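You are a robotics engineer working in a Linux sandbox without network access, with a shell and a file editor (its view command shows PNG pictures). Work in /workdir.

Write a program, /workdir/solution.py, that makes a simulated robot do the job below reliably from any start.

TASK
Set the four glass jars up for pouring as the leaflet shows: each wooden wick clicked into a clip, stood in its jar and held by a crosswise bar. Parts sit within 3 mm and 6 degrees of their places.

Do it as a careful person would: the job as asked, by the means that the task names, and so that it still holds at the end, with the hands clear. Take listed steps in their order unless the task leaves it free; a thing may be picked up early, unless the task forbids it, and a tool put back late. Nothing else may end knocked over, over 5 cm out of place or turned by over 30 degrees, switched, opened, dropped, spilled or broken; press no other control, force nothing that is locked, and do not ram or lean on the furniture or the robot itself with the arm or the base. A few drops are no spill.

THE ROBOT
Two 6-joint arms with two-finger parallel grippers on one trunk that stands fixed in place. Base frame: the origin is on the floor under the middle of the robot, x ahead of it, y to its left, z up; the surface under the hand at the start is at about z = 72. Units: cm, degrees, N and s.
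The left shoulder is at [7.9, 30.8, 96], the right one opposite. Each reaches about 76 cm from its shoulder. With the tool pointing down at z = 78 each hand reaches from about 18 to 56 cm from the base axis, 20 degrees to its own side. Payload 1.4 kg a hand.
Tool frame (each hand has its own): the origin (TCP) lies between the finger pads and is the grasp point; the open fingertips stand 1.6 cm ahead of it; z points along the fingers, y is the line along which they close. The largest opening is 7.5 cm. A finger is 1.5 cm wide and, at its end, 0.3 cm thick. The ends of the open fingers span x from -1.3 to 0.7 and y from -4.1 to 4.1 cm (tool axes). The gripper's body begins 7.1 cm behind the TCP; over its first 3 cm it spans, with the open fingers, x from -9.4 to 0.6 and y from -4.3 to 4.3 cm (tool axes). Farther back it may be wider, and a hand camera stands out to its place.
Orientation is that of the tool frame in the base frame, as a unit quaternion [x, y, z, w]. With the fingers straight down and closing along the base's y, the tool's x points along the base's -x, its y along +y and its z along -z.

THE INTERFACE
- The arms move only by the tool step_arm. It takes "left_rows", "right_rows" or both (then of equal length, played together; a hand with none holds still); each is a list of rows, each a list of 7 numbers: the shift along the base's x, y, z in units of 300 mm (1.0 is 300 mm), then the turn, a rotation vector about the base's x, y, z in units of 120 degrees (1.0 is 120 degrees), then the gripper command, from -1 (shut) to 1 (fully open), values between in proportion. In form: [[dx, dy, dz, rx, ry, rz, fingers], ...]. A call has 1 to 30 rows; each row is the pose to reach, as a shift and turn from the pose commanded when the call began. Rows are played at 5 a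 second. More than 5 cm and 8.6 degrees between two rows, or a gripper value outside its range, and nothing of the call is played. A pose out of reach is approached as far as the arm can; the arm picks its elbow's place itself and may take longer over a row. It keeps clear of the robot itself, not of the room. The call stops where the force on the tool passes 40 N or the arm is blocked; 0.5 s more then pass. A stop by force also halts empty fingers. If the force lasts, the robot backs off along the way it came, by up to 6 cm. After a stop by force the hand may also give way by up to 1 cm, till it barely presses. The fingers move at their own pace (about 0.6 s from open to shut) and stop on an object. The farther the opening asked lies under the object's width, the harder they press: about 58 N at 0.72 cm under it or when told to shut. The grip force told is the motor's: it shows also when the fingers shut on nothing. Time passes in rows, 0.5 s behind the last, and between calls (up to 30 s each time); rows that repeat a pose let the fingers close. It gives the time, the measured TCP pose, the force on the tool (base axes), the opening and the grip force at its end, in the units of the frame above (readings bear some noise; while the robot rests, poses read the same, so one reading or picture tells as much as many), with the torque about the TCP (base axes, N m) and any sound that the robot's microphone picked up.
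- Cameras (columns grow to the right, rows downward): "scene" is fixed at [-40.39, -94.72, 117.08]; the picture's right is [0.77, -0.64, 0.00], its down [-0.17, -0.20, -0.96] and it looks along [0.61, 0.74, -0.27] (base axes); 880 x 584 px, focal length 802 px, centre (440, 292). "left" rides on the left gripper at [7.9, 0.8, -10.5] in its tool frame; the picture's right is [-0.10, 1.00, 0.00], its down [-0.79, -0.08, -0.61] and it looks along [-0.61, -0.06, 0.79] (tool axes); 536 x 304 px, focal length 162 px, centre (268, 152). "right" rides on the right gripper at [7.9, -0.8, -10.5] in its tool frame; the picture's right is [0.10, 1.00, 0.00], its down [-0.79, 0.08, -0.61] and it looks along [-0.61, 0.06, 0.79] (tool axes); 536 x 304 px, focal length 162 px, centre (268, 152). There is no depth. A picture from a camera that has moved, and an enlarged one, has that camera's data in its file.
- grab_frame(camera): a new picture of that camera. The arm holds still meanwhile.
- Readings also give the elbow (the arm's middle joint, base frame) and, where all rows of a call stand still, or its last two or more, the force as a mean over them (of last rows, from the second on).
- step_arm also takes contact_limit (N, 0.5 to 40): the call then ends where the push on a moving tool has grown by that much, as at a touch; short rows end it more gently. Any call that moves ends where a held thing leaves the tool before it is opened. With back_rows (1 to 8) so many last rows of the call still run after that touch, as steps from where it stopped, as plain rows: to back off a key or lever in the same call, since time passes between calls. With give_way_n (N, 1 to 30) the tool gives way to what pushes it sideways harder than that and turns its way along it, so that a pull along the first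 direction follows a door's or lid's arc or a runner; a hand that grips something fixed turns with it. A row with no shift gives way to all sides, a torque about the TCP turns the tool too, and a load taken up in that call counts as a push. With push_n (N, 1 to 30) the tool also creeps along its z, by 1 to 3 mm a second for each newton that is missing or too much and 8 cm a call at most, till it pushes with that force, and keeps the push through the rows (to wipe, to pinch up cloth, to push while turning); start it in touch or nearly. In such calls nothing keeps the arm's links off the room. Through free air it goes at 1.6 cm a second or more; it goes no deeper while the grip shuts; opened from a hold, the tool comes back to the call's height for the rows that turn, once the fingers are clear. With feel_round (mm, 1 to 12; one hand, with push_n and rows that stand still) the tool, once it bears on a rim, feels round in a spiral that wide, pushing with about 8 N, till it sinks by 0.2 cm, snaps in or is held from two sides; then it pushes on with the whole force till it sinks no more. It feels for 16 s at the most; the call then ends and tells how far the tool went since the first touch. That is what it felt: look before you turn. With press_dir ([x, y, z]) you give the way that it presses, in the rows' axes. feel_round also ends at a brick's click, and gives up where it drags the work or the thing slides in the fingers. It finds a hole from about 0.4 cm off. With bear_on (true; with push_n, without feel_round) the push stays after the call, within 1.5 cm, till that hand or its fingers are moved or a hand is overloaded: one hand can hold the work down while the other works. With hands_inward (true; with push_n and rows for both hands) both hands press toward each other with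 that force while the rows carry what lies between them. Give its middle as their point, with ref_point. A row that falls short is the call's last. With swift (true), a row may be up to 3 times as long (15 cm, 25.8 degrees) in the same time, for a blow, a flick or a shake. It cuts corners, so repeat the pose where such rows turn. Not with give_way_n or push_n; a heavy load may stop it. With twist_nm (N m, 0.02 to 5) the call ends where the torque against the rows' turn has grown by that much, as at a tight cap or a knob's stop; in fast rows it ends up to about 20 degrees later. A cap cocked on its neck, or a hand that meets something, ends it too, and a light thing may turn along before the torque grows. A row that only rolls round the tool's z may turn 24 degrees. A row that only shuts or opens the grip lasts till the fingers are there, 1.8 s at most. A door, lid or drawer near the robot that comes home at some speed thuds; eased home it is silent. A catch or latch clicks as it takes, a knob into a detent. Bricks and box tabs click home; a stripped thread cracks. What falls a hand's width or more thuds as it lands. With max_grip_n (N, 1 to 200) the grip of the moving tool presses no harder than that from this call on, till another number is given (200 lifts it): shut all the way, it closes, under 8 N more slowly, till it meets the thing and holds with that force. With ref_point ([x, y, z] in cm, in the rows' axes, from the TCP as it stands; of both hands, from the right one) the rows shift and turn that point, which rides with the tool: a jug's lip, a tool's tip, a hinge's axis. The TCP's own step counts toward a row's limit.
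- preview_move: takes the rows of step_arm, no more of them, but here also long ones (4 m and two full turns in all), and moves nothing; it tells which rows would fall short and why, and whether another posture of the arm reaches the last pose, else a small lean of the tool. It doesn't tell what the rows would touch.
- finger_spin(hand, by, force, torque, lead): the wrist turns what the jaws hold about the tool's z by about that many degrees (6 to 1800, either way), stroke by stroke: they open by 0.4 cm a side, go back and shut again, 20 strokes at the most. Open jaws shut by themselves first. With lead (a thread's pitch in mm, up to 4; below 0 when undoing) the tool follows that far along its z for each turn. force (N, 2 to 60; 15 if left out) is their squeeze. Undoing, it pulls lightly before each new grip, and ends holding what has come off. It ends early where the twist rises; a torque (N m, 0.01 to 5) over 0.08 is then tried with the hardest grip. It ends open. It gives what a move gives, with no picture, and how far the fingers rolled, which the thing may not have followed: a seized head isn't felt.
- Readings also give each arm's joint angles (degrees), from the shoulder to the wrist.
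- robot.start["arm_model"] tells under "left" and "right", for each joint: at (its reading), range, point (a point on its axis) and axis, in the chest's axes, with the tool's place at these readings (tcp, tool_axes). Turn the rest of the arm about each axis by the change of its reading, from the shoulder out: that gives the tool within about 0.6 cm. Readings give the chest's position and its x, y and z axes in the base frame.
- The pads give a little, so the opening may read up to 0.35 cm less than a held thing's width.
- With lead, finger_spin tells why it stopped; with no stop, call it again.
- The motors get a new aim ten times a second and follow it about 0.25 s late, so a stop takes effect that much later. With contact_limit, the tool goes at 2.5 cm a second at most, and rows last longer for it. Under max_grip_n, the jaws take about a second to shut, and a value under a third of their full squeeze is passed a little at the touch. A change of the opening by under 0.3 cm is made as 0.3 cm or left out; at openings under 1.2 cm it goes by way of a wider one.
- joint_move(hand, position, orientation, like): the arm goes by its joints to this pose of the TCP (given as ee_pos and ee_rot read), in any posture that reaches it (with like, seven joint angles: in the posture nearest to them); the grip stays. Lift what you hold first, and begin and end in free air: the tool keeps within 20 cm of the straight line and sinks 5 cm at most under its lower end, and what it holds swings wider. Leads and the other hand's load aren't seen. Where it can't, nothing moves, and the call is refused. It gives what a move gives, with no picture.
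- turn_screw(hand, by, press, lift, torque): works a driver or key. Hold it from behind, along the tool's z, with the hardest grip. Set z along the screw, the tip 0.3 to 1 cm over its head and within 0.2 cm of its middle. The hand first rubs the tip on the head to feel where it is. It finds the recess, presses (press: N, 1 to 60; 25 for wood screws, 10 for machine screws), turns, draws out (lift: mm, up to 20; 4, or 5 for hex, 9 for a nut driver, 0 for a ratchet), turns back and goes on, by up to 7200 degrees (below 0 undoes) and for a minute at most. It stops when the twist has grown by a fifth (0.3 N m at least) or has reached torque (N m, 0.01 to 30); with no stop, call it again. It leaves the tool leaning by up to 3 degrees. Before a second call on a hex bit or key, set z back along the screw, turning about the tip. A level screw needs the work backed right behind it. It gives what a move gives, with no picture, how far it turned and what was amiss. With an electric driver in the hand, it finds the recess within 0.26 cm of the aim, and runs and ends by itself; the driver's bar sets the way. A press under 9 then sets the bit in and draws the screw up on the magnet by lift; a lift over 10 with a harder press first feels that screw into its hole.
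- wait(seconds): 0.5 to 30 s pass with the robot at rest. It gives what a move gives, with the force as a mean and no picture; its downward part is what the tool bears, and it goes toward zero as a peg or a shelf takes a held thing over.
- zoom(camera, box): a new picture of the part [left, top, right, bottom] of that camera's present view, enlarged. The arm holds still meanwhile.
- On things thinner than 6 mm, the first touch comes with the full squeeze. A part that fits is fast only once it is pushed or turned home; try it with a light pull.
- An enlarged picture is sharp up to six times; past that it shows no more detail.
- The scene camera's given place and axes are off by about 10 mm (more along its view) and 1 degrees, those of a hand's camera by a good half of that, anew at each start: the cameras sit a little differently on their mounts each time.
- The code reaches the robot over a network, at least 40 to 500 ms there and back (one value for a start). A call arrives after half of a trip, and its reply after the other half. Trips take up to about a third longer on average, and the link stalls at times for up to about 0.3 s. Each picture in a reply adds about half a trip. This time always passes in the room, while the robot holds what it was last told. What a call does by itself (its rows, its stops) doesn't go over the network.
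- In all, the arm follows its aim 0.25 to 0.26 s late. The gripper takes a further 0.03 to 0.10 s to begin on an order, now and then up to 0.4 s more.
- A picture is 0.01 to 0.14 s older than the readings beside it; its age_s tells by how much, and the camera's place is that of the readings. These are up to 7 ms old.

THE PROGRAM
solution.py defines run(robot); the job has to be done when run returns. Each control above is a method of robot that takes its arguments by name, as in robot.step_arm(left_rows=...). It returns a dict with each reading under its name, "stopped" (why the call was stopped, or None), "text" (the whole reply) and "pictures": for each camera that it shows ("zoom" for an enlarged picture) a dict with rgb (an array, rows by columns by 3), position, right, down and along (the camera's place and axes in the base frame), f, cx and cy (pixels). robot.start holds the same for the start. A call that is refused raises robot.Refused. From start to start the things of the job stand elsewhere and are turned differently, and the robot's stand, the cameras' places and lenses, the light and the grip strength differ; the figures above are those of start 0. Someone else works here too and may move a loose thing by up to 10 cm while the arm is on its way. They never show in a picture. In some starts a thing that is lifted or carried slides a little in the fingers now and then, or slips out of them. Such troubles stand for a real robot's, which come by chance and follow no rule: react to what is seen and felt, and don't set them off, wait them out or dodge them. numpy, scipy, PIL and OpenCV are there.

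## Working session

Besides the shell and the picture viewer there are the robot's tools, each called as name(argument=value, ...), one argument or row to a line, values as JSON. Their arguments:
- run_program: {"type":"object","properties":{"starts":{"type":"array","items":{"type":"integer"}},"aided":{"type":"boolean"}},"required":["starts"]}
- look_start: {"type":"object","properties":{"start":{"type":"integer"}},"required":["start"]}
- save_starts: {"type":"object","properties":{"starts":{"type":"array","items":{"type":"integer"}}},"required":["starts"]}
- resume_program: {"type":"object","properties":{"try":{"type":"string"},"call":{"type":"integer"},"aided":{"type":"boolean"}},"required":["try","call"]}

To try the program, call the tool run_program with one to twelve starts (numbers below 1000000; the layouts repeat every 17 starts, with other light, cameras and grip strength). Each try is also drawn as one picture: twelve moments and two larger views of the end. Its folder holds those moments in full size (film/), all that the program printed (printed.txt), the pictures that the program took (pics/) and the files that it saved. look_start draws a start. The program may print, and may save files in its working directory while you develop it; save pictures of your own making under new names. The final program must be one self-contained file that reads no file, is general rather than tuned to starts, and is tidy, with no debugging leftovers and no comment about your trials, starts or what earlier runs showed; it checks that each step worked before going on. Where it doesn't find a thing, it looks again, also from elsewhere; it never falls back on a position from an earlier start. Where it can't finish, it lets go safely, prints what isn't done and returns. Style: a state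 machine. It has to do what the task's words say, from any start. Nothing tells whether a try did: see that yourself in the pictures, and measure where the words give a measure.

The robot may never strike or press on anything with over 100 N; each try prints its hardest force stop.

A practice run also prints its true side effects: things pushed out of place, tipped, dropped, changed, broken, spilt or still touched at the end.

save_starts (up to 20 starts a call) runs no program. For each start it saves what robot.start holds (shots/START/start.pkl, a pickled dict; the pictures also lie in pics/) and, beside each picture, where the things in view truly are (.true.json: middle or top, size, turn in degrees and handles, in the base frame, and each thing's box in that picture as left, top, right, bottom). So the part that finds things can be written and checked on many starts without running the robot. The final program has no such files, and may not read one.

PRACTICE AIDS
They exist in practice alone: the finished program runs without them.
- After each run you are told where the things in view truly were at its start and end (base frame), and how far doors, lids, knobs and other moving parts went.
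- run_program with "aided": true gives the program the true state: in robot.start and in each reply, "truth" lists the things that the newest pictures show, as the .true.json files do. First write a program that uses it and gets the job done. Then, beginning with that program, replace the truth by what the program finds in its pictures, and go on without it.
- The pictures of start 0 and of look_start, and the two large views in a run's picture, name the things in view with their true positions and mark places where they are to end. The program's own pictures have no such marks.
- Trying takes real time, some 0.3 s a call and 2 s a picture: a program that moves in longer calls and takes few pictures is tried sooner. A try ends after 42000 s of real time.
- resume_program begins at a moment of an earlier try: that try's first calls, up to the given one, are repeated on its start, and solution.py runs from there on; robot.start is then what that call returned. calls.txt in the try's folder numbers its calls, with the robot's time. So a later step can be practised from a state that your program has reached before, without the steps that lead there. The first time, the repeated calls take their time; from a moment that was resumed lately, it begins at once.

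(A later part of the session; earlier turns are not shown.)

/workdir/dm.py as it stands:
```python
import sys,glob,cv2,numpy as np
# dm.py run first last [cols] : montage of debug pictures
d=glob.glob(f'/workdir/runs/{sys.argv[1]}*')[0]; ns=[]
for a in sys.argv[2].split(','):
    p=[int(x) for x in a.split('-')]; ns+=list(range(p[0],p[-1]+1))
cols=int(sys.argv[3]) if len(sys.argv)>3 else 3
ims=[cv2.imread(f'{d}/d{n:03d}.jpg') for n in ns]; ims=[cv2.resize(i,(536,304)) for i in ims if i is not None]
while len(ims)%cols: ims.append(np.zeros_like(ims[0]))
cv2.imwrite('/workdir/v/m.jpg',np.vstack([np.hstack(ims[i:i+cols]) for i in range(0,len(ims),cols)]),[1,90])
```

```bash
cd /workdir && sed -n '775,900p' runs/030_start54/dbg.txt | grep -v "stops so far: 1, the hardest at 40 N'\]" | cut -c1-240; sed -n '540,552p' runs/030_start54/calls.txt | cut -c1-300; python3 dm.py 030_start54 272-286 3
```

```text
[265 c514] landed [ 0.11 -0.36 -0.11 -0.77 -0.09 -0.17] [-2.1 -3.7  2.9]
[265 c514] grounded [ 0.12 -0.44]
[265 c517]   miss [-0.07  0.29 -0.4   0.1  -0.01 -0.18] [ 0. -1. -1.  1.  0.  0.] [ 0.12  0.11 -0.03] [ 0.1  0.9 -0.6]
[265 c518]   flatten 0.74 0.69 [24.73 -2.24 71.97 -0.58  0.59 89.55] [24.74 -2.24 72.   -0.17  0.12 89.52]
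[266 c518] find bar 0.69 165 [ 0.04  0.02 -0.05  0.56  0.27  0.08] at [24.74 -2.24 72.   -0.17  0.12 89.52]
[266 c518] == choose 617.2
[266 c518] chosen 0 left bar 1.49 [24.74 -2.24 72.   -0.17  0.12 89.52] lean 12.0
[266 c518] == fetch 617.2
[266 c518] travel right [ 27. -42.  98.   0.   0. -30.] height 78.69 q [-32.   0. 104.  75.  87.  -1.]
[266 c519]   miss [-0.14  0.3   0.16 -0.43  0.3  -0.26] [-1.  1. -1.  1.  1.  1.] [ 0.02 -0.21 -0.21] [ 1.  -0.7 -0.7]
[266 c519] travel left [ 24.76  -2.03  78.73 -12.07   0.22 -90.46] height 78.73 q [ 61.  31. 110.  25.  84. -30.]
[266 c520]   miss [ 0.06  0.02  0.31 -0.97 -0.15  0.3 ] [ 1.  1. -1. -1. -1. -1.] [ 0.   -0.21 -0.1 ] [-0.3 -0.2 -0.5]
[267 c521] anchor left mat 0.69 197 [ 0.38  1.06 -0.24  0.59 -0.51 -0.03] fix [ 0.15  0.61 -0.32  2.96 -0.04  1.52]
[267 c522]   flatten 0.78 0.77 [24.51 -2.41 72.03  0.51  0.25 89.7 ] [24.51 -2.44 72.    0.13  0.04 89.73]
[268 c522] find bar 0.77 165 [-0.23 -0.2   0.    0.29 -0.08  0.22] at [24.51 -2.44 72.    0.13  0.04 89.73]
[268 c523]   miss [-0.04 -0.35  0.11  0.01 -0.05 -0.2 ] [ 1.  1. -1.  1. -1.  1.] [ 0.03 -0.01  0.18] [0.8 1.  0.5]
[268 c524]   flatten 0.76 0.73 [24.46 -2.43 72.04  0.63  0.08 89.8 ] [24.46 -2.46 72.    0.14  0.02 89.82]
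[269 c524] find bar 0.73 128 [-0.06 -0.02  0.    0.02 -0.03  0.09] at [24.46 -2.46 72.    0.14  0.02 89.82]
[269 c525]   miss [ 0.05 -0.2   0.71 -0.55 -0.09  0.18] [ 1.  1.  1. -1.  1.  1.] [-0.16  0.16 -0.1 ] [-1.7  2.7 -0.2]
[269 c526]   flatten 0.7 0.69 [24.39 -2.52 72.03  0.34  0.08 89.7 ] [24.39 -2.55 72.    0.12  0.02 89.74]
[270 c526] find bar 0.69 127 [-0.06 -0.08  0.   -0.02 -0.   -0.09] at [24.39 -2.55 72.    0.12  0.02 89.74]
[270 c526] steer 0.27 [-0.1   0.25]
[270 c527]   trim [-0.1   0.25] [ 0.   -0.61] [ 0.02 -0.02 -0.02 -0.81 -0.    0.02] -1.24
[270 c528]   flatten 0.72 0.7 [24.37 -2.55 72.05  0.28  0.22 89.71] [24.37 -2.59 72.    0.05  0.04 89.76]
[271 c528] find bar 0.7 127 [-0.02 -0.04  0.   -0.06  0.02  0.02] at [24.37 -2.59 72.    0.05  0.04 89.76]
[271 c528] steer 0.09 [ 0.08 -0.05]
[271 c528] grasp error [ 0.07 -0.04 -0.06 -0.75 -0.3   0.18]
[271 c530]   miss [-0.01  0.28 -0.22  0.22 -0.02 -0.  ] [ 0. -1. -1.  1.  0.  0.] [-0.01  0.03 -0.11] [ 1.2 -2.4 -1.1]
[271 c530] == deliver 641.0
[272 c531] load bar 0.78 85 [ 0.02  0.05  0.05  0.25  0.07 -0.01] in hand [ 0.1   0.02 -0.13  0.08  1.   -0.  ] width 2.11
[272 c531] seating 0.26
[272 c531] == install 641.0
[272 c531] travel left [ 37.43  30.23  87.6   -0.3  -12.89  -1.67] height 88.47 q [  3.   7. 120.  37.  90.  -0.]
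[272 c532]   miss [ 0.05  0.35 -0.1   0.2   0.09 -0.09] [-1.  1.  1. -1.  1.  1.] [-0.07  0.01 -0.14] [ 2.5  0.7 -1.9]
[273 c533] anchor left jig 0.72 315 [-0.52 -1.46  0.43 -0.9  -0.65 -0.06] fix [ 0.53  1.67 -0.56  3.24  0.68  1.33]
[273 c534]   flatten 0.66 0.65 [37.39 24.79 73.61  0.29  0.19 -1.82] [37.42 24.77 73.55  0.29  0.16 -1.79]
[274 c534] find clipped wick 0.65 292 [-0.01  0.01  0.   -0.05  0.09  0.01] at [37.42 24.77 73.55  0.29  0.16 -1.79]
[274 c534] RESULT clipped wick 0 [0.05 0.03 0.  ] 0.33 -0.12 True
[274 c534] travel left [ 37.27  24.73  86.1   -0.3  -12.89  -1.67] height 87.6 q [ 10.  11. 120.  34.  92.   7.]
[274 c535]   miss [ 0.07  0.31 -0.18  0.26 -0.29  0.11] [ 1.  1.  1. -1.  1.  1.] [-0.07 -0.12 -0.09] [ 2.  -0.2 -0.1]
[275 c536] anchor left jig 0.72 332 [-0.    0.19  0.01  0.09 -0.02  0.03] fix [ 0.02  0.21 -0.12  2.56 -0.19  1.49]
[276 c537] load bar 0.81 85 [ 0.   -0.01 -0.02 -0.18 -0.2  -0.17] in hand [ 0.1   0.01 -0.11  0.28  0.8   0.13] width 2.11
[276 c538]   miss [-0.08  0.05  0.05 -0.23  0.05  0.02] [ 1.  1.  1. -1.  1.  1.] [ 0.06  0.05 -0.04] [ 0.4  0.2 -1.6]
[277 c539] anchor left jig 0.72 324 [0.05 0.07 0.01 0.05 0.18 0.14] fix [ 0.02  0.4  -0.12  2.56 -0.09  1.5 ]
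[277 c539] steer 0.15 [0.04 0.14]
[277 c540]   trim [0.04 0.14] [0.26 0.  ] [ 0.05 -0.01  0.02  0.01 -0.1  -0.08] -1.24
[278 c541] anchor left jig 0.72 324 [ 0.02  0.   -0.    0.05 -0.05  0.06] fix [ 0.07  0.47 -0.11  2.74 -0.04  1.64]
[278 c541] steer 0.1 [0.04 0.1 ]
[278 c542]   miss [-0.2  -0.16  0.3  -0.28  0.03  0.03] [ 1.  1.  1. -1.  0.  0.] [-0.03  0.13 -0.03] [ 0.6 -0.5 -0.9]
[279 c543] anchor left jig 0.72 292 [-0.05 -0.06 -0.04  0.09 -0.14 -0.13] fix [ 0.09  0.47 -0.11  2.7   0.04  1.69]
[279 c543] steer 0.26 [-0.24  0.1 ]
[279 c544]   trim [-0.24  0.1 ] [ 0.09 -0.59] [ 0.03 -0.01 -0.01 -0.31  0.09  0.07] -1.38
[279 c545]   trim [-0.1   0.08] [ 0.11 -0.27] [-0.02  0.    0.03 -0.27  0.02 -0.01] -1.38
[279 c546]   trim [0.   0.08] [ 0.14 -0.  ] [ 0.01  0.01 -0.01 -0.01 -0.    0.  ] -1.38
[279 c547]   trim [0.01 0.07] [ 0.13 -0.  ] [ 0.11  0.01 -0.01 -0.01  0.   -0.  ] -1.38
[280 c548] anchor left jig 0.73 291 [ 0.03  0.03  0.03 -0.04  0.16  0.02] fix [ 0.04  0.41 -0.15  2.57  0.11  1.53]
[280 c548] steer 0.05 [0.01 0.05]
[280 c549] entered [-0.23  0.02  0.13  0.31  0.75  0.01]
[280 c550] REPLY step_arm stopped in row 5 (left hand): the force on the tool passed its limit at 40 N (the readings are from after the stop); the commanded pose is now the measured one ['stops so far: 1, the hardest at 40 N', 'stopped in r
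[280 c550] TROUBLE the left arm stopped in row 5 (left hand): the force on the tool passed its limit at 40 N (the readings are from after the stop); the commanded pose is now the measured one
[280 c550] == recover 668.1
[280 c552]   miss [ 0.13 -0.15  0.04  0.1   0.   -0.04] [ 0. -1. -1.  1.  0.  0.] [-0.05 -0.06  0.06] [ 1.9 -0.1 -0.9]
[281 c553] load bar 0.82 85 [-0.08 -0.01  0.27 -0.02  1.99  1.13] in hand [ 0.12  0.01 -0.39  0.14  2.8  -0.97] width 2.15
[281 c553] == resume 671.7
[281 c553] == deliver 671.7
[282 c554] load bar 0.8 85 [-0.01  0.    0.01  0.    0.06  0.04] in hand [ 0.13  0.01 -0.41  0.13  2.87 -1.01] width 2.15
[282 c554] seating 0.39
[282 c554] == install 671.7
[282 c554] travel left [ 37.46  30.23  87.34  -0.32 -14.7   -2.71] height 88.28 q [  1.   7. 121.  34.  90.  -3.]
[282 c555]   miss [-0.12 -0.15  0.1   0.2  -0.35 -0.35] [-1.  1.  1. -1. -1. -1.] [-0.12 -0.01  0.02] [ 0.1 -0.1  0.3]
[283 c556] anchor left jig 0.64 319 [ 0.02 -0.28  0.   -0.14 -0.13 -0.21] fix [ 0.06  0.44 -0.11  2.73  0.05  1.57]
[283 c557]   flatten 0.27 0.28 [37.33 24.99 73.56  0.93  0.56  1.43] [37.34 24.97 73.55  0.13 -0.04  1.37]
[284 c557] find clipped wick 0.28 288 [-0.08  0.2  -0.   -0.15 -0.21  3.15] at [37.34 24.97 73.55  0.13 -0.04  1.37]
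[284 c557] RESULT clipped wick 0 [0.05 0.03 0.  ] 0.33 -0.12 False
[284 c557] travel left [ 37.53  32.73  87.34  -0.32 -14.7   -2.71] height 87.34 q [ -4.   8. 121.  34.  89.  -8.]
[284 c558]   miss [-0.08  0.16 -0.14  0.72 -0.1  -0.01] [-1.  1. -1.  1. -1. -1.] [-0.24 -0.   -0.06] [ 1.6  0.1 -0.4]
[285 c559] anchor left jig 0.61 305 [ 0.06 -0.12  0.01 -0.06  0.17  0.11] fix [ 0.09  0.16 -0.11  2.6  -0.15  1.41]
[285 c560]   flatten 0.26 0.25 [37.33 25.02 73.54  0.86 -0.22  0.41] [37.29 25.01 73.55  0.2  -0.06  1.55]
[286 c560] find clipped wick 0.25 267 [-0.12  0.24 -0.   -0.08 -0.23  3.34] at [37.29 25.01 73.55  0.2  -0.06  1.55]
[286 c560] RESULT clipped wick 0 [0.05 0.03 0.  ] 0.33 -0.12 False
[286 c560] TROUBLE the wick does not stand ready for its bar
[286 c560] == recover 677.2
[286 c562]   miss [ 0.09 -0.23  0.27 -0.11  0.07  0.1 ] [ 0. -1. -1.  1.  0.  0.] [-0.08 -0.04 -0.01] [ 1.8 -0.3 -0.6]
[287 c563] load bar 0.82 85 [ 0.04 -0.   -0.02  0.21 -0.38 -0.04] in hand [ 0.09  0.01 -0.37 -0.07  2.49 -0.92] width 2.15
[287 c563] == resume 681.7
[287 c563] == deliver 681.7
[288 c564] load bar 0.83 85 [ 0.    0.   -0.02  0.06  0.08  0.03] in hand [ 0.09  0.01 -0.36 -0.13  2.57 -0.94] width 2.15
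[288 c564] seating inf
[288 c564] relaying 8.43
[288 c564] == set_down 681.7
[288 c564] travel left [ 27.52  -0.23  76.3  -14.41   0.24 -91.29] height 83.8 q [ 55.  32. 115.  18.  82. -37.]
[288 c565]   miss [ 0.15 -0.08 -0.27  0.68 -0.02 -0.12] [ 1.  1.  1. -1. -1. -1.] [-0.12 -0.    0.11] [ 0.4  0.1 -0.9]
[289 c566] anchor left jig 0.74 126 [ 0.4   1.88 -0.37  0.88 -0.4  -0.4 ] fix [ 0.15  0.04 -0.1   2.77 -0.16  1.53]
[290 c567] load bar 0.76 85 [ 0.    0.01 -0.13 -0.5   0.07 -0.75] in hand [ 0.13  0.01 -0.24  0.08  2.07 -0.21] width 2.11
[290 c568]   miss [ 0.02 -0.12 -0.12 -0.16  0.03 -0.11] [ 1.  1. -1. -1.  1.  1.] [ 0.11 -0.17  0.13] [-0.3  0.   0.2]
[291 c569] anchor left jig 0.74 109 [ 0.09  0.05 -0.14 -0.16 -0.46 -0.09] fix [ 0.55  1.92 -0.47  3.34  0.57  0.95]
[291 c569] steer 0.13 [0.06 0.12]
[292 c571] anchor left jig 0.76 103 [ 0.05 -0.01  0.05 -0.06 -0.06  0.04] fix [ 0.64  1.97 -0.62  2.97  0.84  0.79]
[293 c572] load bar 0.75 85 [ 0.01  0.01  0.01  0.19 -0.14  0.03] in hand [ 0.14  0.02 -0.25 -0.06  2.26 -0.21] width 2.11
[293 c572] landed [ 0.05  0.15 -0.04  0.42 -0.43 -0.21] [-2.1  4.4  4.8]
[293 c572] grounded [0.05 0.2 ]
[293 c575]   miss [-0.14  0.39 -0.46  0.1  -0.06 -0.11] [ 0. -1. -1.  1.  0.  0.] [ 0.16 -0.09 -0.07] [ 0.4 -0.9 -0.4]
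[293 c576]   flatten 0.75 0.73 [27.7  -0.15 72.01  0.6  -0.23 89.34] [27.69 -0.17 72.    0.17 -0.01 89.33]
[294 c576] find bar 0.73 127 [ 0.05 -0.01 -0.06 -0.16  0.47 -0.21] at [27.69 -0.17 72.    0.17 -0.01 89.33]
[294 c576] == choose 703.9
[294 c576] chosen 0 left clipped wick 0.36 [37.42 24.77 73.55  0.29  0.16 -1.79] lean 12.0
[294 c576] == fetch 703.9
[294 c576] travel left [ 37.45  24.71  86.35  -0.09 -11.75  -1.85] height 87.46 q [ 13.  11. 118.  37.  92.  10.]
[294 c577]   miss [-0.02  0.01  0.43 -0.33 -0.06  0.27] [-1.  1.  1. -1.  1.  1.] [-0.12  0.   -0.18] [-0.9 -0.1 -1. ]
[295 c578] anchor left jig 0.68 338 [-0.61 -1.45  0.51 -1.01 -0.02  0.46] fix [ 0.7   1.96 -0.56  2.88  0.86  0.83]
[295 c579]   flatten 0.42 0.39 [37.88 26.02 72.95 -0.97 -0.87  0.5 ] [37.58 26.01 73.55 -0.36 -0.03  2.28]
[296 c579] find clipped wick 0.39 298 [ 0.17  1.24 -0.   -0.65 -0.19  4.06] at [37.58 26.01 73.55 -0.36 -0.03  2.28]
[296 c579] TROUBLE a clipped wick is not where it was
540 654.2 s step_arm
541 654.3 s zoom
542 657.2 s step_arm
543 657.3 s zoom
544 659.1 s step_arm
545 660.7 s step_arm
546 662.3 s step_arm
547 663.9 s step_arm
548 664.0 s zoom
549 666.4 s step_arm
550 668.1 s step_arm
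551 669.1 s step_arm
552 671.7 s step_arm
```

View /workdir/v/m.jpg

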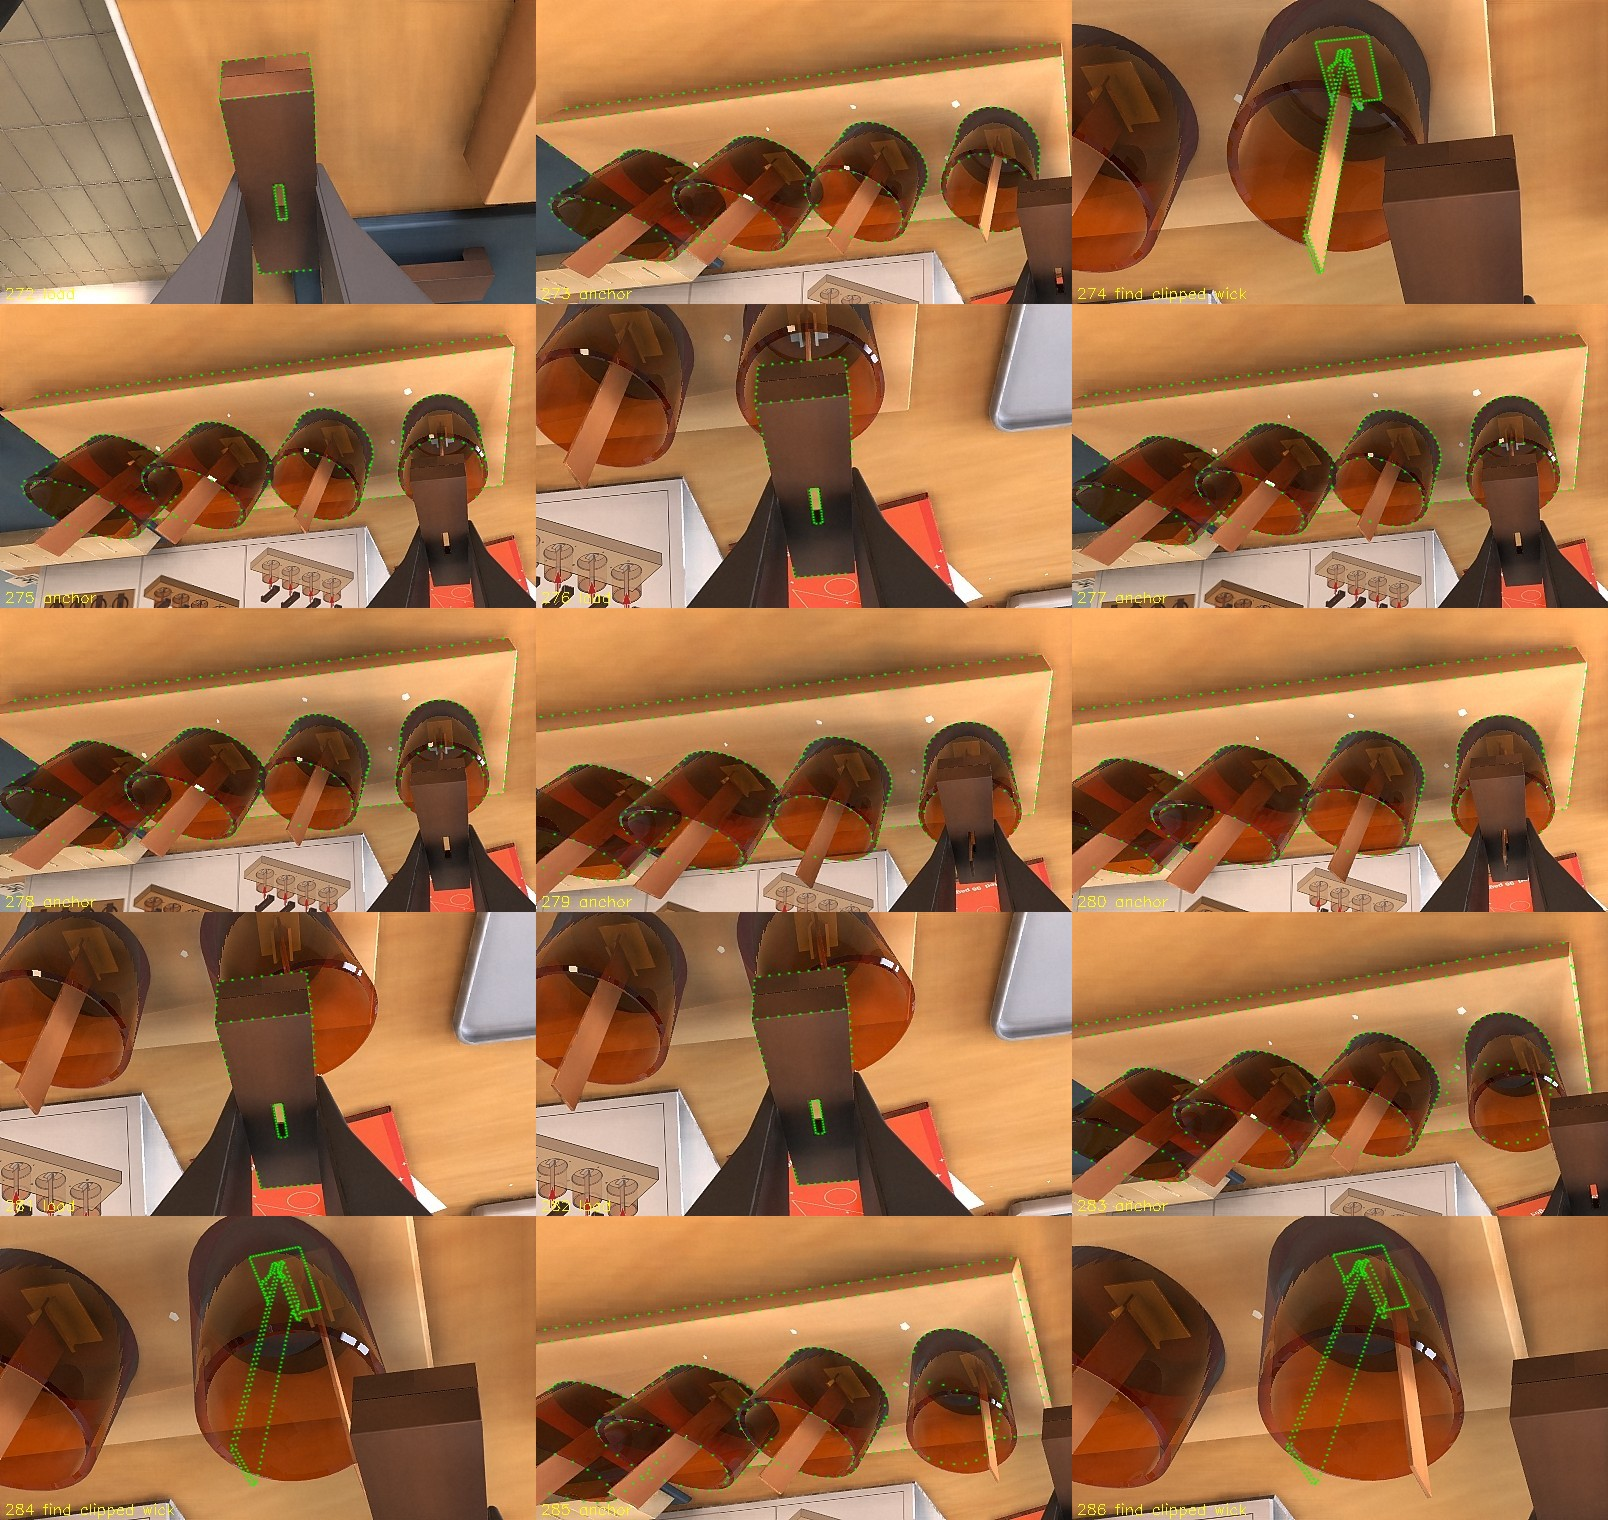

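```bash
cd /workdir && for r in 48 49; do echo "--- $r"; grep -nE -B9 -A3 "TROUBLE" runs/030_start$r/dbg.txt | cut -c1-230; done
```

```text
--- 48
114-[40 c70] steer 0.13 [0.02 0.13]
115-[40 c70] grasp error [ 0.02  0.13  0.15 -0.   -0.39  0.02]
116-[40 c72]   miss [ 0.04  0.73 -0.5   0.12  0.02  0.01] [ 0. -1. -1.  1.  0.  0.] [ 0.04 -0.03 -0.38] [ 5.1 -0.4 -0.8]
117-[40 c72] == deliver 85.9
118-[41 c73] load jar 0.81 92 [-0.02  0.04  0.01  0.16  0.01 -0.  ] in hand [ 0.12  0.04  0.1  -0.15  0.4   0.06] width 5.46
119-[41 c73] seating 0.03
120-[41 c73] == install 85.9
121-[41 c73] travel left [ 48.38   5.49  82.07 -18.42  -7.7  -66.83] height 83.42 q [ 30.  47.  75.  41.  79. -37.]
122-[41 c74] REPLY step_arm stopped in row 10 (left hand): the held thing left the tool; the commanded pose is now the measured one ['stopped in row 10 (left hand): the held thing left the tool; the commanded pose is now the measu
123:[41 c74] TROUBLE the left arm stopped in row 10 (left hand): the held thing left the tool; the commanded pose is now the measured one
124-[41 c74] == recover 89.7
125-[41 c77]   miss [-0.04 -0.11 -0.74  0.12  0.02 -0.02] [ 0. -1. -1.  1.  0.  0.] [ 0.34 -0.03  0.45] [ 1.5 -0.3  0.2]
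126-[41 c77] == resume 94.4
--- 49
1290-[406 c822] scan clip 0.58 [ 51.67  16.12  73.55   0.02  -0.04 177.48]
1291-[407 c822] == resume 1043.6
1292-[407 c822] == choose 1043.6
1293-[407 c822] chosen 3 left bar 5.38 [57.72 10.42 73.49 56.39 10.17 10.22] lean 90.0
1294-[407 c822] == fetch 1043.6
1295-[407 c822] travel left [ 57.53   9.23  79.65   4.41 -25.68  10.35] height 81.15 q [ 26.  60.  58.  38. 105.  29.]
1296-[407 c823]   miss [ 0.06 -0.47  0.44 -0.22  0.23 -0.29] [-1.  1.  1. -1.  1. -1.] [-0.01  0.03  0.24] [-6.2  3.8 -0.2]
1297-[408 c824] anchor left jig 0.75 97 [-0.08  0.04 -0.16  0.14 -0.44  0.01] fix [ 0.41  1.34  0.    1.57 -0.1   3.64]
1298-[409 c825] find bar 0.37 112 [-1.38 -0.75  0.15  0.86 -0.05 -6.22] at [56.34  9.67 73.64 57.15  4.    4.02]
1299:[409 c825] TROUBLE a bar is not where it was
1300-[409 c825] == recover 1063.1
1301-[409 c828]   miss [ 0.04  0.31  0.32 -0.2   0.01  0.03] [ 0. -1. -1.  1.  0.  0.] [-0.1   0.   -0.44] [ 0.6 -0.1 -0.6]
1302-[409 c828] == resume 1069.2
--
1364-[434 c852] == resume 1110.0
1365-[434 c852] == choose 1110.0
1366-[434 c852] chosen 3 left bar 0.87 [ 33.38  -1.83  72.44   0.48 -11.83  90.98] lean 20.0
1367-[434 c852] == fetch 1110.0
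1368-[434 c852] travel left [ 31.99  -1.58  78.99 -19.14 -11.45 -93.31] height 78.99 q [ 55.  31. 113.  12.  88. -39.]
1369-[434 c853]   miss [-0.19  0.22  0.11  0.53  0.    0.31] [ 1.  1.  1. -1. -1. -1.] [-0.12  0.38 -0.27] [ 1.  -0.9 -0.9]
1370-[435 c854] anchor left mat 0.7 263 [ 0.44  0.1  -0.27  0.19 -0.44  0.14] fix [ 0.47  1.3  -0.05  1.55  0.09  3.69]
1371-[435 c855]   flatten 0.28 0.3 [ 34.68   0.43  72.56   0.89 -10.87  91.11] [34.62  0.15 72.    0.01  0.01 90.86]
1372-[436 c855] find bar 0.3 155 [ 1.24  1.98 -0.44 -0.47 11.93 -0.09] at [34.62  0.15 72.    0.01  0.01 90.86]
1373:[436 c855] TROUBLE a bar is not where it was
1374-[436 c855] == recover 1124.5
1375-[436 c858]   miss [-0.16 -0.53  0.01 -0.2  -0.1  -0.09] [ 0. -1. -1.  1.  0.  0.] [ 0.16 -0.07  0.38] [-0.1  0.8 -0.1]
1376-[436 c858] == resume 1130.8
--
1400-[444 c866] chosen 3 left bar 2.5 [33.44 -5.8  72.   -0.01 -0.04 90.86] lean 28.0
1401-[444 c866] == fetch 1140.4
1402-[444 c866] travel right [ 27. -42.  98.   0.   0. -30.] height 93.75 q [-29.  -4. 107.  73.  91.   2.]
1403-[444 c867]   miss [-0.16  0.5  -0.35  0.24  0.03  0.01] [-1.  1. -1.  1. -1. -1.] [ 0.02 -0.09 -0.03] [ 1.8  0.9 -0.3]
1404-[444 c867] travel left [ 33.43  -5.37  78.64 -26.91  -0.44 -89.16] height 78.64 q [ 51.  37. 102.  17.  73. -38.]
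1405-[444 c868]   miss [-0.03 -0.15 -0.29 -0.31  0.15  0.02] [ 1.  1. -1. -1. -1. -1.] [ 0.28 -0.24  0.29] [-0.8  0.8 -0.4]
1406-[445 c869] anchor left mat 0.74 240 [ 0.07  0.07  0.01  0.02 -0.22  0.12] fix [ 0.91  1.4  -0.32  1.44  0.56  3.63]
1407-[445 c870]   flatten 0.36 0.32 [34.58 -8.09 71.88  1.31 -0.36 91.01] [34.55 -7.79 72.    0.   -0.   90.82]
1408-[446 c870] find bar 0.32 127 [ 1.12 -1.99 -0.    0.02  0.04 -0.05] at [34.55 -7.79 72.    0.   -0.   90.82]
1409:[446 c870] TROUBLE a bar is not where it was
1410-[446 c870] == recover 1160.8
1411-[446 c873]   miss [-0.01  0.09 -0.42  0.56 -0.   -0.11] [ 0. -1. -1.  1.  0.  0.] [0.01 0.01 0.09] [ 3.  -2.5  0. ]
1412-[446 c873] == resume 1167.1
```

```bash
cd /workdir && grep -h "entered" runs/0{23,24,28,30}_*/dbg.txt | wc -l; for f in runs/0{28,30}_*/dbg.txt; do grep -A4 "entered" $f | grep -E "entered|seated|load bar" | tr '\n' ' ' | sed 's/entered/\nentered/g' | grep "load bar" | sed -E 's/\[[0-9]+ c[0-9]+\]//g; s/load bar.*in hand/ hand/' | cut -c1-220; done
```

```text
151
entered [-0.24  0.04  0.14  0.02  0.93  0.08]   hand [-0.07  0.    0.06  0.26 -0.19 -0.09] width 2.12  seated [-0.    0.03  0.05  0.15  0.16  0.21] [ 0.7 -0.8  2.5]  
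entered [-0.22 -0.12  0.16 -1.03  0.67  0.07]   hand [ 0.03 -0.01 -0.01 -0.04  1.03 -0.08] width 2.12  seated [-0.15 -0.04  0.06 -0.57  0.03  0.7 ] [-4.9 -3.  -0.2] 
entered [-0.13 -0.05  0.37  0.23  0.51 -0.05]   hand [ 0.09  0.04  0.23  0.25 -0.81  0.52] width 2.11  seated [ 0.01 -0.01 -0.01  0.12  0.08 -0.01] [ 1.6 -1.   1.6]  
entered [-0.15  0.2   0.15  0.26  0.33  0.51]   hand [ 0.02  0.05 -0.14  0.33  0.18  0.85] width 2.11  seated [-0.01  0.01 -0.01  0.01  0.2  -0.41] [ 2.6 -0.9  1. ]  
entered [-0.09 -0.13  0.27 -0.5   0.6   0.1 ]   hand [-0.19 -0.01  0.   -0.75 -0.47 -0.08] width 2.11  seated [-0.12 -0.04  0.02 -0.3   0.29  0.31] [4.8 4.8 0.7]  
entered [-0.15 -0.1   0.13 -0.61  0.71  0.01]   hand [ 0.18 -0.02 -0.11  0.03  1.35 -0.12] width 2.11  seated [ 0.02  0.04  0.14 -0.3   0.76 -0.25] [7.  3.9 1.8] 
entered [-0.2  -0.11  0.36 -0.27  0.6  -0.11]   hand [0.14 0.06 0.4  0.02 0.41 1.35] width 2.11  seated [-0.14  0.01  0.08  0.16  0.28  0.07] [0.3 0.1 1. ]  
entered [-0.24  0.04  0.07  0.03  0.98 -0.22]   hand [ 0.14  0.06  0.33 -0.14  0.3   1.22] width 2.11  seated [-0.08 -0.02  0.07  0.   -0.14 -0.26] [-0.1  0.   0.4] 
entered [-0.09 -0.18  0.18 -0.1   0.23 -0.32]   hand [ 0.1   0.01  0.25 -0.   -0.23  0.11] width 2.11  seated [-0.04  0.05 -0.01  0.1   0.1  -0.22] [1.2 0.6 0.8]  
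entered [-0.15  0.01  0.25  0.02  0.54  0.06]   hand [0.17 0.01 0.14 0.01 0.74 0.08] width 2.11  seated [ 0.05  0.   -0.01  0.06  0.6  -0.18] [-0.2  0.4  2.3]  
entered [-0.16  0.05  0.28  0.3   0.31  0.21]   hand [0.1  0.01 0.07 0.29 0.07 0.09] width 2.11  seated [-0.   -0.01  0.05  0.24 -0.03  0.25] [2.1 0.  2.7]  
entered [-0.18  0.13  0.23  0.33  1.04  0.26]   hand [-0.1   0.01  0.05  0.29  0.12  0.09] width 2.11  seated [0.04 0.09 0.04 0.13 0.25 0.16] [0.1 0.9 2.4] 
entered [-0.07  0.11 -0.08  0.1   0.19  0.01]   hand [ 0.05  0.03 -0.11  0.5  -0.21  0.6 ] width 2.14  seated [-0.01  0.03 -0.02 -0.36  0.2  -0.57] [-1.8  0.6  0.1]  
entered [-0.18  0.    0.47  0.06 -0.18  0.25]   hand [-0.03 -0.01 -0.03 -0.31  0.   -0.37] width 2.14  seated [ 0.13  0.19  0.49  0.51 -0.79  0.32] [-9.6 -9.6 -1.1]  
entered [-0.11 -0.01  0.28  0.07  0.45  0.16]   hand [-0.03 -0.01 -0.04 -0.4  -0.06 -0.36] width 2.14  seated [ 0.01  0.02 -0.01  0.25  0.08  0.01] [10.6  9.7  2.8]  
entered [-0.12 -0.05  0.33 -0.52  0.33 -0.11]   hand [-0.17 -0.02 -0.23 -0.03 -0.65 -0.18] width 2.14  seated [-0.07  0.02 -0.01 -0.2   0.11  0.16] [2.2 1.2 1. ] 
entered [-0.12  0.    0.26  0.13 -0.04 -0.05]   hand [0.01 0.04 0.07 0.56 0.84 0.48] width 2.11  seated [ 0.02 -0.1   0.05 -0.51 -0.16 -0.17] [ 4.4 -0.9  1.3]  
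entered [-0.18  0.07  0.12  0.12  0.3   0.03]   hand [-0.01  0.03 -0.14  0.44  0.46  0.21] width 2.11  seated [-0.1   0.06 -0.03  0.12  0.32 -0.13] [ 0.6 -1.3  1.6]  
entered [-0.13 -0.19 -0.06 -0.71  0.91  0.03]   hand [ 0.1  -0.02  0.01 -0.1  -0.15 -0.13] width 2.11  seated [-0.   -0.01 -0.   -0.24  0.08  0.05] [3.6 5.4 1.5]  
entered [-0.19 -0.03  0.11 -0.47  0.8   0.07]   hand [ 0.07 -0.04  0.13  0.01  0.6  -0.68] width 2.1  seated [ 0.01  0.04  0.04  0.15  0.23 -0.4 ] [4.7 4.8 1.8] 
entered [-0.09 -0.13  0.29 -0.03  0.37 -0.24]   hand [ 0.11  0.01  0.04  0.16 -0.19  0.26] width 2.08  seated [ 0.04  0.05 -0.05 -0.23  0.12 -0.22] [-2.4  0.3 -0.7]  
entered [-0.11 -0.04  0.2   0.06  0.76  0.03]   hand [-0.04  0.01 -0.14  0.4  -0.29  0.1 ] width 2.11  seated [ 0.01 -0.04  0.01 -0.25  0.19 -0.06] [ 2.9 -0.5  0.8]  
entered [-0.17  0.1   0.1   0.15  1.1   0.1 ]   hand [ 0.1   0.01 -0.    0.18 -0.03  0.15] width 2.11  seated [-0.07  0.01  0.05 -0.35  0.11 -0.24] [0.9 0.3 0.1]  
entered [-0.12  0.07  0.15  0.15  0.59  0.05]   hand [ 0.29  0.01  0.16  0.11  0.34 -0.16] width 2.11  seated [-0.06  0.01  0.09 -0.26  0.42 -0.18] [0.4 0.  0.5] 
entered [-0.12  0.    0.34 -0.03  0.55  0.1 ]   hand [0.15 0.01 0.42 0.24 0.86 0.09] width 2.1  seated [ 0.07 -0.01  0.03 -0.03  0.22 -0.04] [3.7 0.6 0.9]  
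entered [-0.04  0.17  0.24 -0.02  0.29  0.18]   hand [0.26 0.01 0.36 0.17 0.01 0.13] width 2.1  seated [ 0.04  0.07 -0.03 -0.16 -0.21  0.01] [ 0.  -0.4  0.2]  
entered [-0.05  0.04  0.07  0.1   0.29  0.15]   hand [0.15 0.02 0.05 0.08 0.24 0.14] width 2.11  seated [ 0.06 -0.09 -0.06 -0.3   0.14 -0.1 ] [ 0.6 -0.8 -0.4]  
entered [ 0.   -0.09  0.3  -0.63 -0.35  0.36]   hand [ 0.06 -0.02 -0.2   0.14  0.1  -0.16] width 2.14  seated [0.03 0.12 0.02 0.32 0.38 0.23] [-0.3 -0.5 -0.9] 
entered [-0.21 -0.02  0.2   0.08  1.2  -0.67]   hand [-0.12  0.01  0.05  0.18 -0.01  0.25] width 2.11  
entered [-0.17  0.06  0.19  0.2   0.63  0.04]   hand [ 0.06  0.01  0.25 -0.04  0.27  0.45] width 2.11  
entered [-0.14 -0.13  0.36 -0.08  0.21  0.17]   hand [ 0.1  -0.01 -0.03 -0.18  0.27  0.26] width 2.11 
```

```bash
cd /workdir && grep -nE "==|TROUBLE|RESULT|chosen|scan " runs/030_start49/dbg.txt | awk -F: '$1<60 || $1>1130' | cut -c1-200 | head -130
```

```text
1:[0 c0] == explore 0
32:[13 c27] scan bar 0.82 [ 45.62 -16.47  72.57   0.06  -1.34   1.22]
33:[13 c27] scan bar 0.77 [ 45.57 -11.03  72.5    2.47  -1.69   1.5 ]
34:[13 c27] scan bar 0.7 [41.47 -5.82 72.03  8.99 -5.    7.29]
51:[14 c27] scan clip 0.71 [ 49.87  -4.45  72.8    0.09  -0.07 166.97]
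52:[14 c27] scan clip 0.67 [ 51.89 -16.46  72.8    0.05  -0.04  14.35]
53:[14 c27] scan clip 0.65 [ 48.33 -28.57  72.     0.07  -0.15 119.35]
54:[14 c27] scan clip 0.64 [ 56.48 -10.12  72.8    0.11   0.06  49.29]
55:[15 c27] == choose 20.9
56:[15 c27] == search 20.9
1147:[358 c742] == inspect 930.8
1153:[360 c745] RESULT clipped wick 1 [0.09 0.01 0.  ] 0.06 -0.15 True
1156:[361 c746] RESULT bar 1 [ 0.03 -0.03 -0.  ] 0.13 -0.4 True
1157:[361 c746] == choose 933.3
1158:[361 c746] chosen 2 right bar 6.41 [41.47 -5.82 72.03  8.99 -5.    7.29] lean 6.0
1159:[361 c746] == fetch 933.3
1180:[366 c758] == deliver 952.2
1184:[367 c759] == set_down 952.2
1199:[373 c771] == choose 967.2
1200:[373 c771] chosen 2 left bar 1.13 [ 44.8   -6.6   73.03   0.07   0.45 -28.86] lean 20.0
1201:[373 c771] == fetch 967.2
1218:[377 c781] == deliver 985.7
1221:[378 c782] == install 985.7
1227:[380 c785] RESULT clipped wick 2 [0.04 0.03 0.  ] 0.04 0.21 True
1247:[387 c801] == inspect 1011.2
1253:[389 c804] RESULT clipped wick 2 [-0.01  0.03  0.  ] 0.08 0.19 True
1256:[390 c805] RESULT bar 2 [-0.01 -0.    0.  ] 0.11 -0.27 True
1257:[390 c805] == choose 1013.2
1258:[390 c805] == search 1013.2
1268:[398 c813] == resume 1020.8
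1269:[398 c813] == choose 1020.8
1270:[398 c813] == search 1020.8
1281:[405 c822] scan bar 0.57 [57.72 10.42 73.49 56.39 10.17 10.22]
1286:[406 c822] scan clip 0.64 [50.96  7.8  74.16 -0.03  0.32 -1.73]
1287:[406 c822] scan clip 0.63 [ 51.47   7.9   73.55   0.    -0.03 178.23]
1288:[406 c822] scan clip 0.6 [51.48  7.9  73.55 -0.02 -0.03 -1.6 ]
1289:[406 c822] scan clip 0.58 [51.67 16.12 73.55  0.03 -0.04 -2.26]
1290:[406 c822] scan clip 0.58 [ 51.67  16.12  73.55   0.02  -0.04 177.48]
1291:[407 c822] == resume 1043.6
1292:[407 c822] == choose 1043.6
1293:[407 c822] chosen 3 left bar 5.38 [57.72 10.42 73.49 56.39 10.17 10.22] lean 90.0
1294:[407 c822] == fetch 1043.6
1299:[409 c825] TROUBLE a bar is not where it was
1300:[409 c825] == recover 1063.1
1302:[409 c828] == resume 1069.2
1303:[409 c828] == search 1069.2
1318:[416 c836] scan bar 0.58 [  58.1     6.3    72.57  -57.29   -0.94 -179.06]
1325:[417 c836] scan clip 0.61 [51.52  7.9  73.55  0.03 -0.03 -1.81]
1326:[417 c836] scan clip 0.61 [51.52  7.9  73.55  0.04 -0.03 -1.81]
1327:[417 c836] scan clip 0.58 [51.71 16.13 73.55  0.02 -0.04 -1.55]
1328:[418 c836] == resume 1071.3
1329:[418 c836] == choose 1071.3
1330:[418 c836] == search 1071.3
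1340:[426 c844] == resume 1096.1
1341:[426 c844] == choose 1096.1
1342:[426 c844] == search 1096.1
1353:[432 c852] scan bar 0.61 [ 33.38  -1.83  72.44   0.48 -11.83  90.98]
1358:[433 c852] scan clip 0.62 [ 51.68  16.12  73.55   0.03  -0.04 177.91]
1359:[433 c852] scan clip 0.62 [51.68 16.12 73.55  0.03 -0.04 -2.02]
1360:[433 c852] scan clip 0.61 [50.77  7.72 74.32 -0.27  0.27 -2.13]
1361:[433 c852] scan clip 0.61 [50.79  7.72 74.3  -0.26  0.22 -2.14]
1362:[433 c852] scan clip 0.59 [ 50.93   7.74  74.16  -0.59  -0.91 175.97]
1363:[433 c852] scan clip 0.57 [52.23  8.06 72.76 -0.26 -2.24 -2.03]
1364:[434 c852] == resume 1110.0
1365:[434 c852] == choose 1110.0
1366:[434 c852] chosen 3 left bar 0.87 [ 33.38  -1.83  72.44   0.48 -11.83  90.98] lean 20.0
1367:[434 c852] == fetch 1110.0
1373:[436 c855] TROUBLE a bar is not where it was
1374:[436 c855] == recover 1124.5
1376:[436 c858] == resume 1130.8
1377:[436 c858] == search 1130.8
1390:[442 c866] scan bar 0.62 [34.05 -5.63 70.37  1.19 -3.34 91.27]
1391:[442 c866] scan bar 0.57 [33.44 -5.8  72.   -0.01 -0.04 90.86]
1398:[444 c866] == resume 1140.4
1399:[444 c866] == choose 1140.4
1400:[444 c866] chosen 3 left bar 2.5 [33.44 -5.8  72.   -0.01 -0.04 90.86] lean 28.0
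1401:[444 c866] == fetch 1140.4
1409:[446 c870] TROUBLE a bar is not where it was
1410:[446 c870] == recover 1160.8
1412:[446 c873] == resume 1167.1
1413:[446 c873] == search 1167.1
1430:[452 c881] scan bar 0.62 [ 34.47  -4.5   70.04   0.3  -11.26  90.91]
1431:[452 c881] scan bar 0.57 [33.93 13.09 70.04  0.01  0.78 90.81]
1442:[453 c881] scan clip 0.56 [34.22 -4.64 72.   -0.04  0.03 90.61]
1443:[454 c881] == resume 1177.3
1444:[454 c881] == choose 1177.3
1445:[454 c881] == search 1177.3
1458:[461 c888] scan clip 0.64 [51.75  7.69 73.55  0.06 -0.05 -1.6 ]
1459:[461 c888] scan clip 0.64 [ 51.75   7.69  73.55   0.06  -0.05 178.31]
1460:[461 c888] scan clip 0.61 [52.42  7.96 72.87 -0.47 -2.47 -2.43]
1461:[461 c888] scan clip 0.57 [51.98 15.95 73.55  0.07 -0.05 -1.47]
1462:[462 c888] == resume 1190.8
1463:[462 c888] == choose 1190.8
1464:[462 c888] == search 1190.8
1476:[470 c896] == resume 1206.2
1477:[470 c896] == choose 1206.2
1478:[470 c896] == search 1206.2
1487:[476 c904] scan bar 0.67 [ 41.28 -25.35  72.23   2.84  -0.44  96.89]
1490:[478 c904] == resume 1219.5
1491:[478 c904] == choose 1219.5
1492:[478 c904] chosen 3 right bar 4.41 [ 41.28 -25.35  72.23   2.84  -0.44  96.89] lean 20.0
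1493:[478 c904] == fetch 1219.5
1508:[482 c913] == deliver 1241.5
1512:[483 c914] == set_down 1241.5
1527:[489 c927] == choose 1260.9
1528:[489 c927] chosen 3 left bar 0.79 [44.79 -5.35 72.93  0.   -0.09  1.05] lean 20.0
1529:[489 c927] == fetch 1260.9
1546:[493 c937] == deliver 1279.1
1549:[494 c938] == install 1279.1
1555:[496 c941] RESULT clipped wick 3 [ 0.02 -0.03  0.  ] 0.13 0.24 True
1578:[504 c959] == inspect 1305.2
1584:[506 c962] RESULT clipped wick 3 [-0.12  0.04  0.  ] 0.3 0.4 True
1587:[507 c963] RESULT bar 3 [ 0.04 -0.01  0.  ] 0.17 -0.15 True
1588:[507 c963] == choose 1307.3
1589:[507 c963] == review 1307.3
1595:[509 c966] RESULT clipped wick 0 [ 0.08 -0.03  0.  ] 0.18 -0.26 True
1598:[510 c967] RESULT bar 0 [ 0.    0.06 -0.  ] 0.12 0.04 True
1604:[512 c970] RESULT clipped wick 1 [ 0.1 -0.   0. ] 0.13 -0.02 True
1607:[513 c971] RESULT bar 1 [ 0.01 -0.04 -0.  ] 0.14 -0.42 True
1613:[515 c974] RESULT clipped wick 2 [-0.01  0.04  0.  ] 0.09 0.21 True
1616:[516 c975] RESULT bar 2 [-0.03 -0.    0.  ] 0.18 -0.28 True
1622:[518 c978] RESULT clipped wick 3 [-0.12  0.03  0.  ] 0.27 0.32 True
1625:[519 c979] RESULT bar 3 [ 0.03 -0.02  0.  ] 0.13 -0.19 True
1626:[519 c979] == choose 1318.5
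1627:[519 c979] == finish 1318.5
```

```bash
cd /workdir && python3 dm.py 030_start49 9-15,394-398,470-478 3; sed -n 1,50p runs/030_start49/dbg.txt | cut -c1-200; ls runs/030_start49 | grep -v '^d[0-9]'
```

```text
[0 c0] == explore 0
[0 c1]   miss [ 0.11 -0.8   0.46 -0.45 -0.33 -0.6 ] [ 1. -1. -1.  1. -1.  1.] [-0.04 -0.1   0.15] [-3.2 -0.7 -2.7]
[0 c4] calibrate left 0.78 [-0.47  0.05  0.73 -0.54  0.33 -0.45]
[1 c5] discover jig 0.76 312 [ 51.44  18.79  71.92   0.37  -0.41 -95.13] [0.5  0.53 0.6  0.76]
[1 c6]   miss [ 0.1   0.04  0.43 -0.58 -0.09  0.02] [-1.  1. -1. -1.  1. -1.] [ 0.04  0.11 -0.22] [-0.3 -0.1 -1.6]
[1 c9] calibrate right 0.79 [-0.18 -0.37 -0.86 -0.27  0.03  0.12]
[2 c10] discover mat 0.54 239 [ 60.42 -13.54  71.02  -0.76   6.1   -0.99] [0.41 0.43 0.43 0.54]
[2 c11]   miss [-0.07 -0.15 -0.   -0.67  0.29  0.54] [-1.  1. -1.  1.  1. -1.] [ 0.29 -0.04  0.03] [-1.7 -0.1 -1.9]
[3 c12] discover mat 0.51 221 [ 62.25 -13.34  71.72   1.97   2.29   3.06] [0.41 0.48 0.51 0.51]
[3 c13]   miss [ 0.1  -0.52  0.03  0.21 -0.12 -0.49] [ 1. -1.  1.  1. -1.  1.] [-0.17 -0.05  0.26] [2.8 1.9 1.3]
[4 c14] discover mat 0.52 247 [ 60.59 -11.47  71.19   2.79   4.31   2.38] [0.37 0.39 0.51 0.52]
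[4 c15]   miss [ 0.06 -0.03 -0.31 -0.44  0.13  0.08] [-1.  1. -1.  1.  1. -1.] [0.25 0.13 0.13] [ 0.4 -0.1 -0.2]
[5 c16] discover mat 0.52 244 [ 62.57 -12.26  71.72   1.47   1.82   2.53] [0.38 0.38 0.42 0.52]
[5 c17]   miss [-0.15 -0.76 -0.11  0.72  0.02 -0.02] [-1. -1.  1.  1. -1. -1.] [-0.3  -0.12  0.38] [ 1.1 -0.7  1.7]
[6 c18] discover mat 0.6 241 [ 60.73 -13.92  71.38   0.98   3.96   0.13] [0.42 0.45 0.53 0.6 ]
[6 c18] travel left [27. 42. 98.  0.  0. 30.] height 98.0 q [-30.   3. 102.  75.  90.   0.]
[6 c19]   miss [-0.27 -0.21 -0.06  0.03  0.21 -0.04] [-1.  1.  1. -1.  1. -1.] [-0.08  0.16  0.11] [1.9 1.8 0.4]
[6 c19] travel right [ 43.09 -13.95  93.9    0.   -19.6    0.  ] height 93.9 q [24. 25. 80. 61. 96. 22.]
[6 c20]   miss [-0.07 -0.24  0.43  0.27 -0.28  0.02] [ 1.  1. -1. -1.  1.  1.] [-0.29 -0.09 -0.05] [ 0.7  0.1 -0.4]
[7 c21] anchor right mat 0.59 258 [ 2.68 -1.1   0.69 -0.62  6.76  0.12] fix [ 0.    0.   -1.47 -3.72  1.67 -0.  ]
[7 c21] before [ 51.23  18.61  72.     0.     0.   -95.13] [ 62.66 -14.4   72.     0.     0.     0.1 ]
[8 c22] tie 0.83 [ 3.64  0.74  0.11  0.63 -1.66  3.29]
[8 c22] swing [ 1.88 -1.62  0.    0.    0.    3.65] left over [-0.09  0.42  0.78]
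[8 c22] after [ 51.82  20.22  72.     0.     0.   -91.48] [ 60.06 -13.5   72.     0.     0.     0.84]
[13 c27] survey centre [ 51.16 -14.42  72.  ]
[13 c27]   flatten 0.82 0.77 [ 45.62 -16.47  72.57   0.06  -1.34   1.22] [ 45.49 -16.46  72.8   -0.02  -0.05   1.15]
[13 c27]   flatten 0.77 0.72 [ 45.57 -11.03  72.5    2.47  -1.69   1.5 ] [ 45.41 -11.13  72.8    0.07  -0.07   1.6 ]
[13 c27]   flatten 0.57 0.53 [ 41.16 -25.42  72.09   1.54  -1.63  96.48] [ 41.15 -25.48  72.     0.03  -0.06  96.08]
[13 c27]   flatten 0.57 0.53 [ 41.16 -25.42  72.08   1.61  -1.68  96.52] [ 41.15 -25.48  72.     0.03  -0.05  96.13]
[13 c27]   flatten 0.45 0.34 [ 44.16 -14.31  72.43  -0.82  -7.7    1.4 ] [ 43.99 -14.28  72.8   -0.    -0.     1.28]
[13 c27]   flatten 0.46 0.35 [ 44.24 -18.88  72.4   -4.49  -7.32   1.76] [ 44.07 -18.75  72.8   -0.1   -0.     0.43]
[13 c27] scan bar 0.82 [ 45.62 -16.47  72.57   0.06  -1.34   1.22]
[13 c27] scan bar 0.77 [ 45.57 -11.03  72.5    2.47  -1.69   1.5 ]
[13 c27] scan bar 0.7 [41.47 -5.82 72.03  8.99 -5.    7.29]
[13 c27]   flatten 0.82 0.77 [ 45.62 -16.47  72.57   0.05  -1.34   1.24] [ 45.49 -16.46  72.8   -0.02  -0.05   1.15]
[13 c27]   flatten 0.77 0.72 [  45.56  -11.03   72.5     2.46   -1.66 -178.46] [  45.41  -11.13   72.8     0.06   -0.07 -178.42]
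[13 c27]   flatten 0.77 0.72 [ 45.57 -11.03  72.5    2.47  -1.67   1.53] [ 45.41 -11.13  72.8    0.07  -0.07   1.6 ]
[13 c27]   flatten 0.82 0.77 [ 45.62 -16.47  72.57   0.06  -1.33   1.24] [ 45.49 -16.46  72.8   -0.02  -0.05   1.15]
[13 c27]   flatten 0.62 0.49 [ 45.26 -11.04  72.84   4.03  -6.39   0.79] [ 45.16 -11.13  72.8    0.1    0.     1.67]
[13 c27]   flatten 0.62 0.48 [  45.27  -11.04   72.83    4.04   -6.44 -179.22] [  45.16  -11.13   72.8     0.1     0.   -178.34]
[13 c27]   flatten 0.82 0.77 [  45.62  -16.47   72.58    0.05   -1.3  -178.76] [  45.49  -16.46   72.8    -0.02   -0.05 -178.85]
[13 c27]   flatten 0.82 0.77 [  45.62  -16.47   72.58    0.06   -1.3  -178.77] [  45.49  -16.46   72.8    -0.03   -0.05 -178.85]
[14 c27]   flatten 0.67 0.67 [ 52.01 -16.46  72.63   0.72  -1.71  14.77] [ 51.89 -16.46  72.8    0.05  -0.04  14.36]
[14 c27]   flatten 0.65 0.63 [ 56.71 -10.05  72.49   1.92   1.63  48.88] [ 56.48 -10.12  72.8    0.1    0.06  49.12]
[14 c27]   flatten 0.73 0.71 [ 50.04  -4.34  72.54   0.65  -2.51 166.44] [ 49.87  -4.45  72.8    0.09  -0.07 166.97]
[14 c27]   flatten 0.67 0.65 [ 48.19 -28.42  72.32   0.8   -1.58 119.55] [ 48.33 -28.57  72.     0.07  -0.15 119.36]
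[14 c27]   flatten 0.67 0.67 [ 52.01 -16.46  72.63   0.72  -1.69  14.77] [ 51.89 -16.46  72.8    0.05  -0.04  14.39]
[14 c27]   flatten 0.67 0.67 [ 52.02 -16.46  72.63   0.72  -1.71  14.77] [ 51.89 -16.46  72.8    0.05  -0.04  14.35]
[14 c27]   flatten 0.68 0.64 [ 56.56 -10.08  72.67   2.28   1.35  49.84] [ 56.48 -10.12  72.8    0.11   0.06  49.29]
[14 c27]   flatten 0.67 0.65 [ 48.18 -28.42  72.33   0.84  -1.56 119.56] [ 48.33 -28.57  72.     0.07  -0.15 119.35]
calls.txt
dbg.txt
film
film.png
pics
printed.txt
solution.py
views.pkl
```

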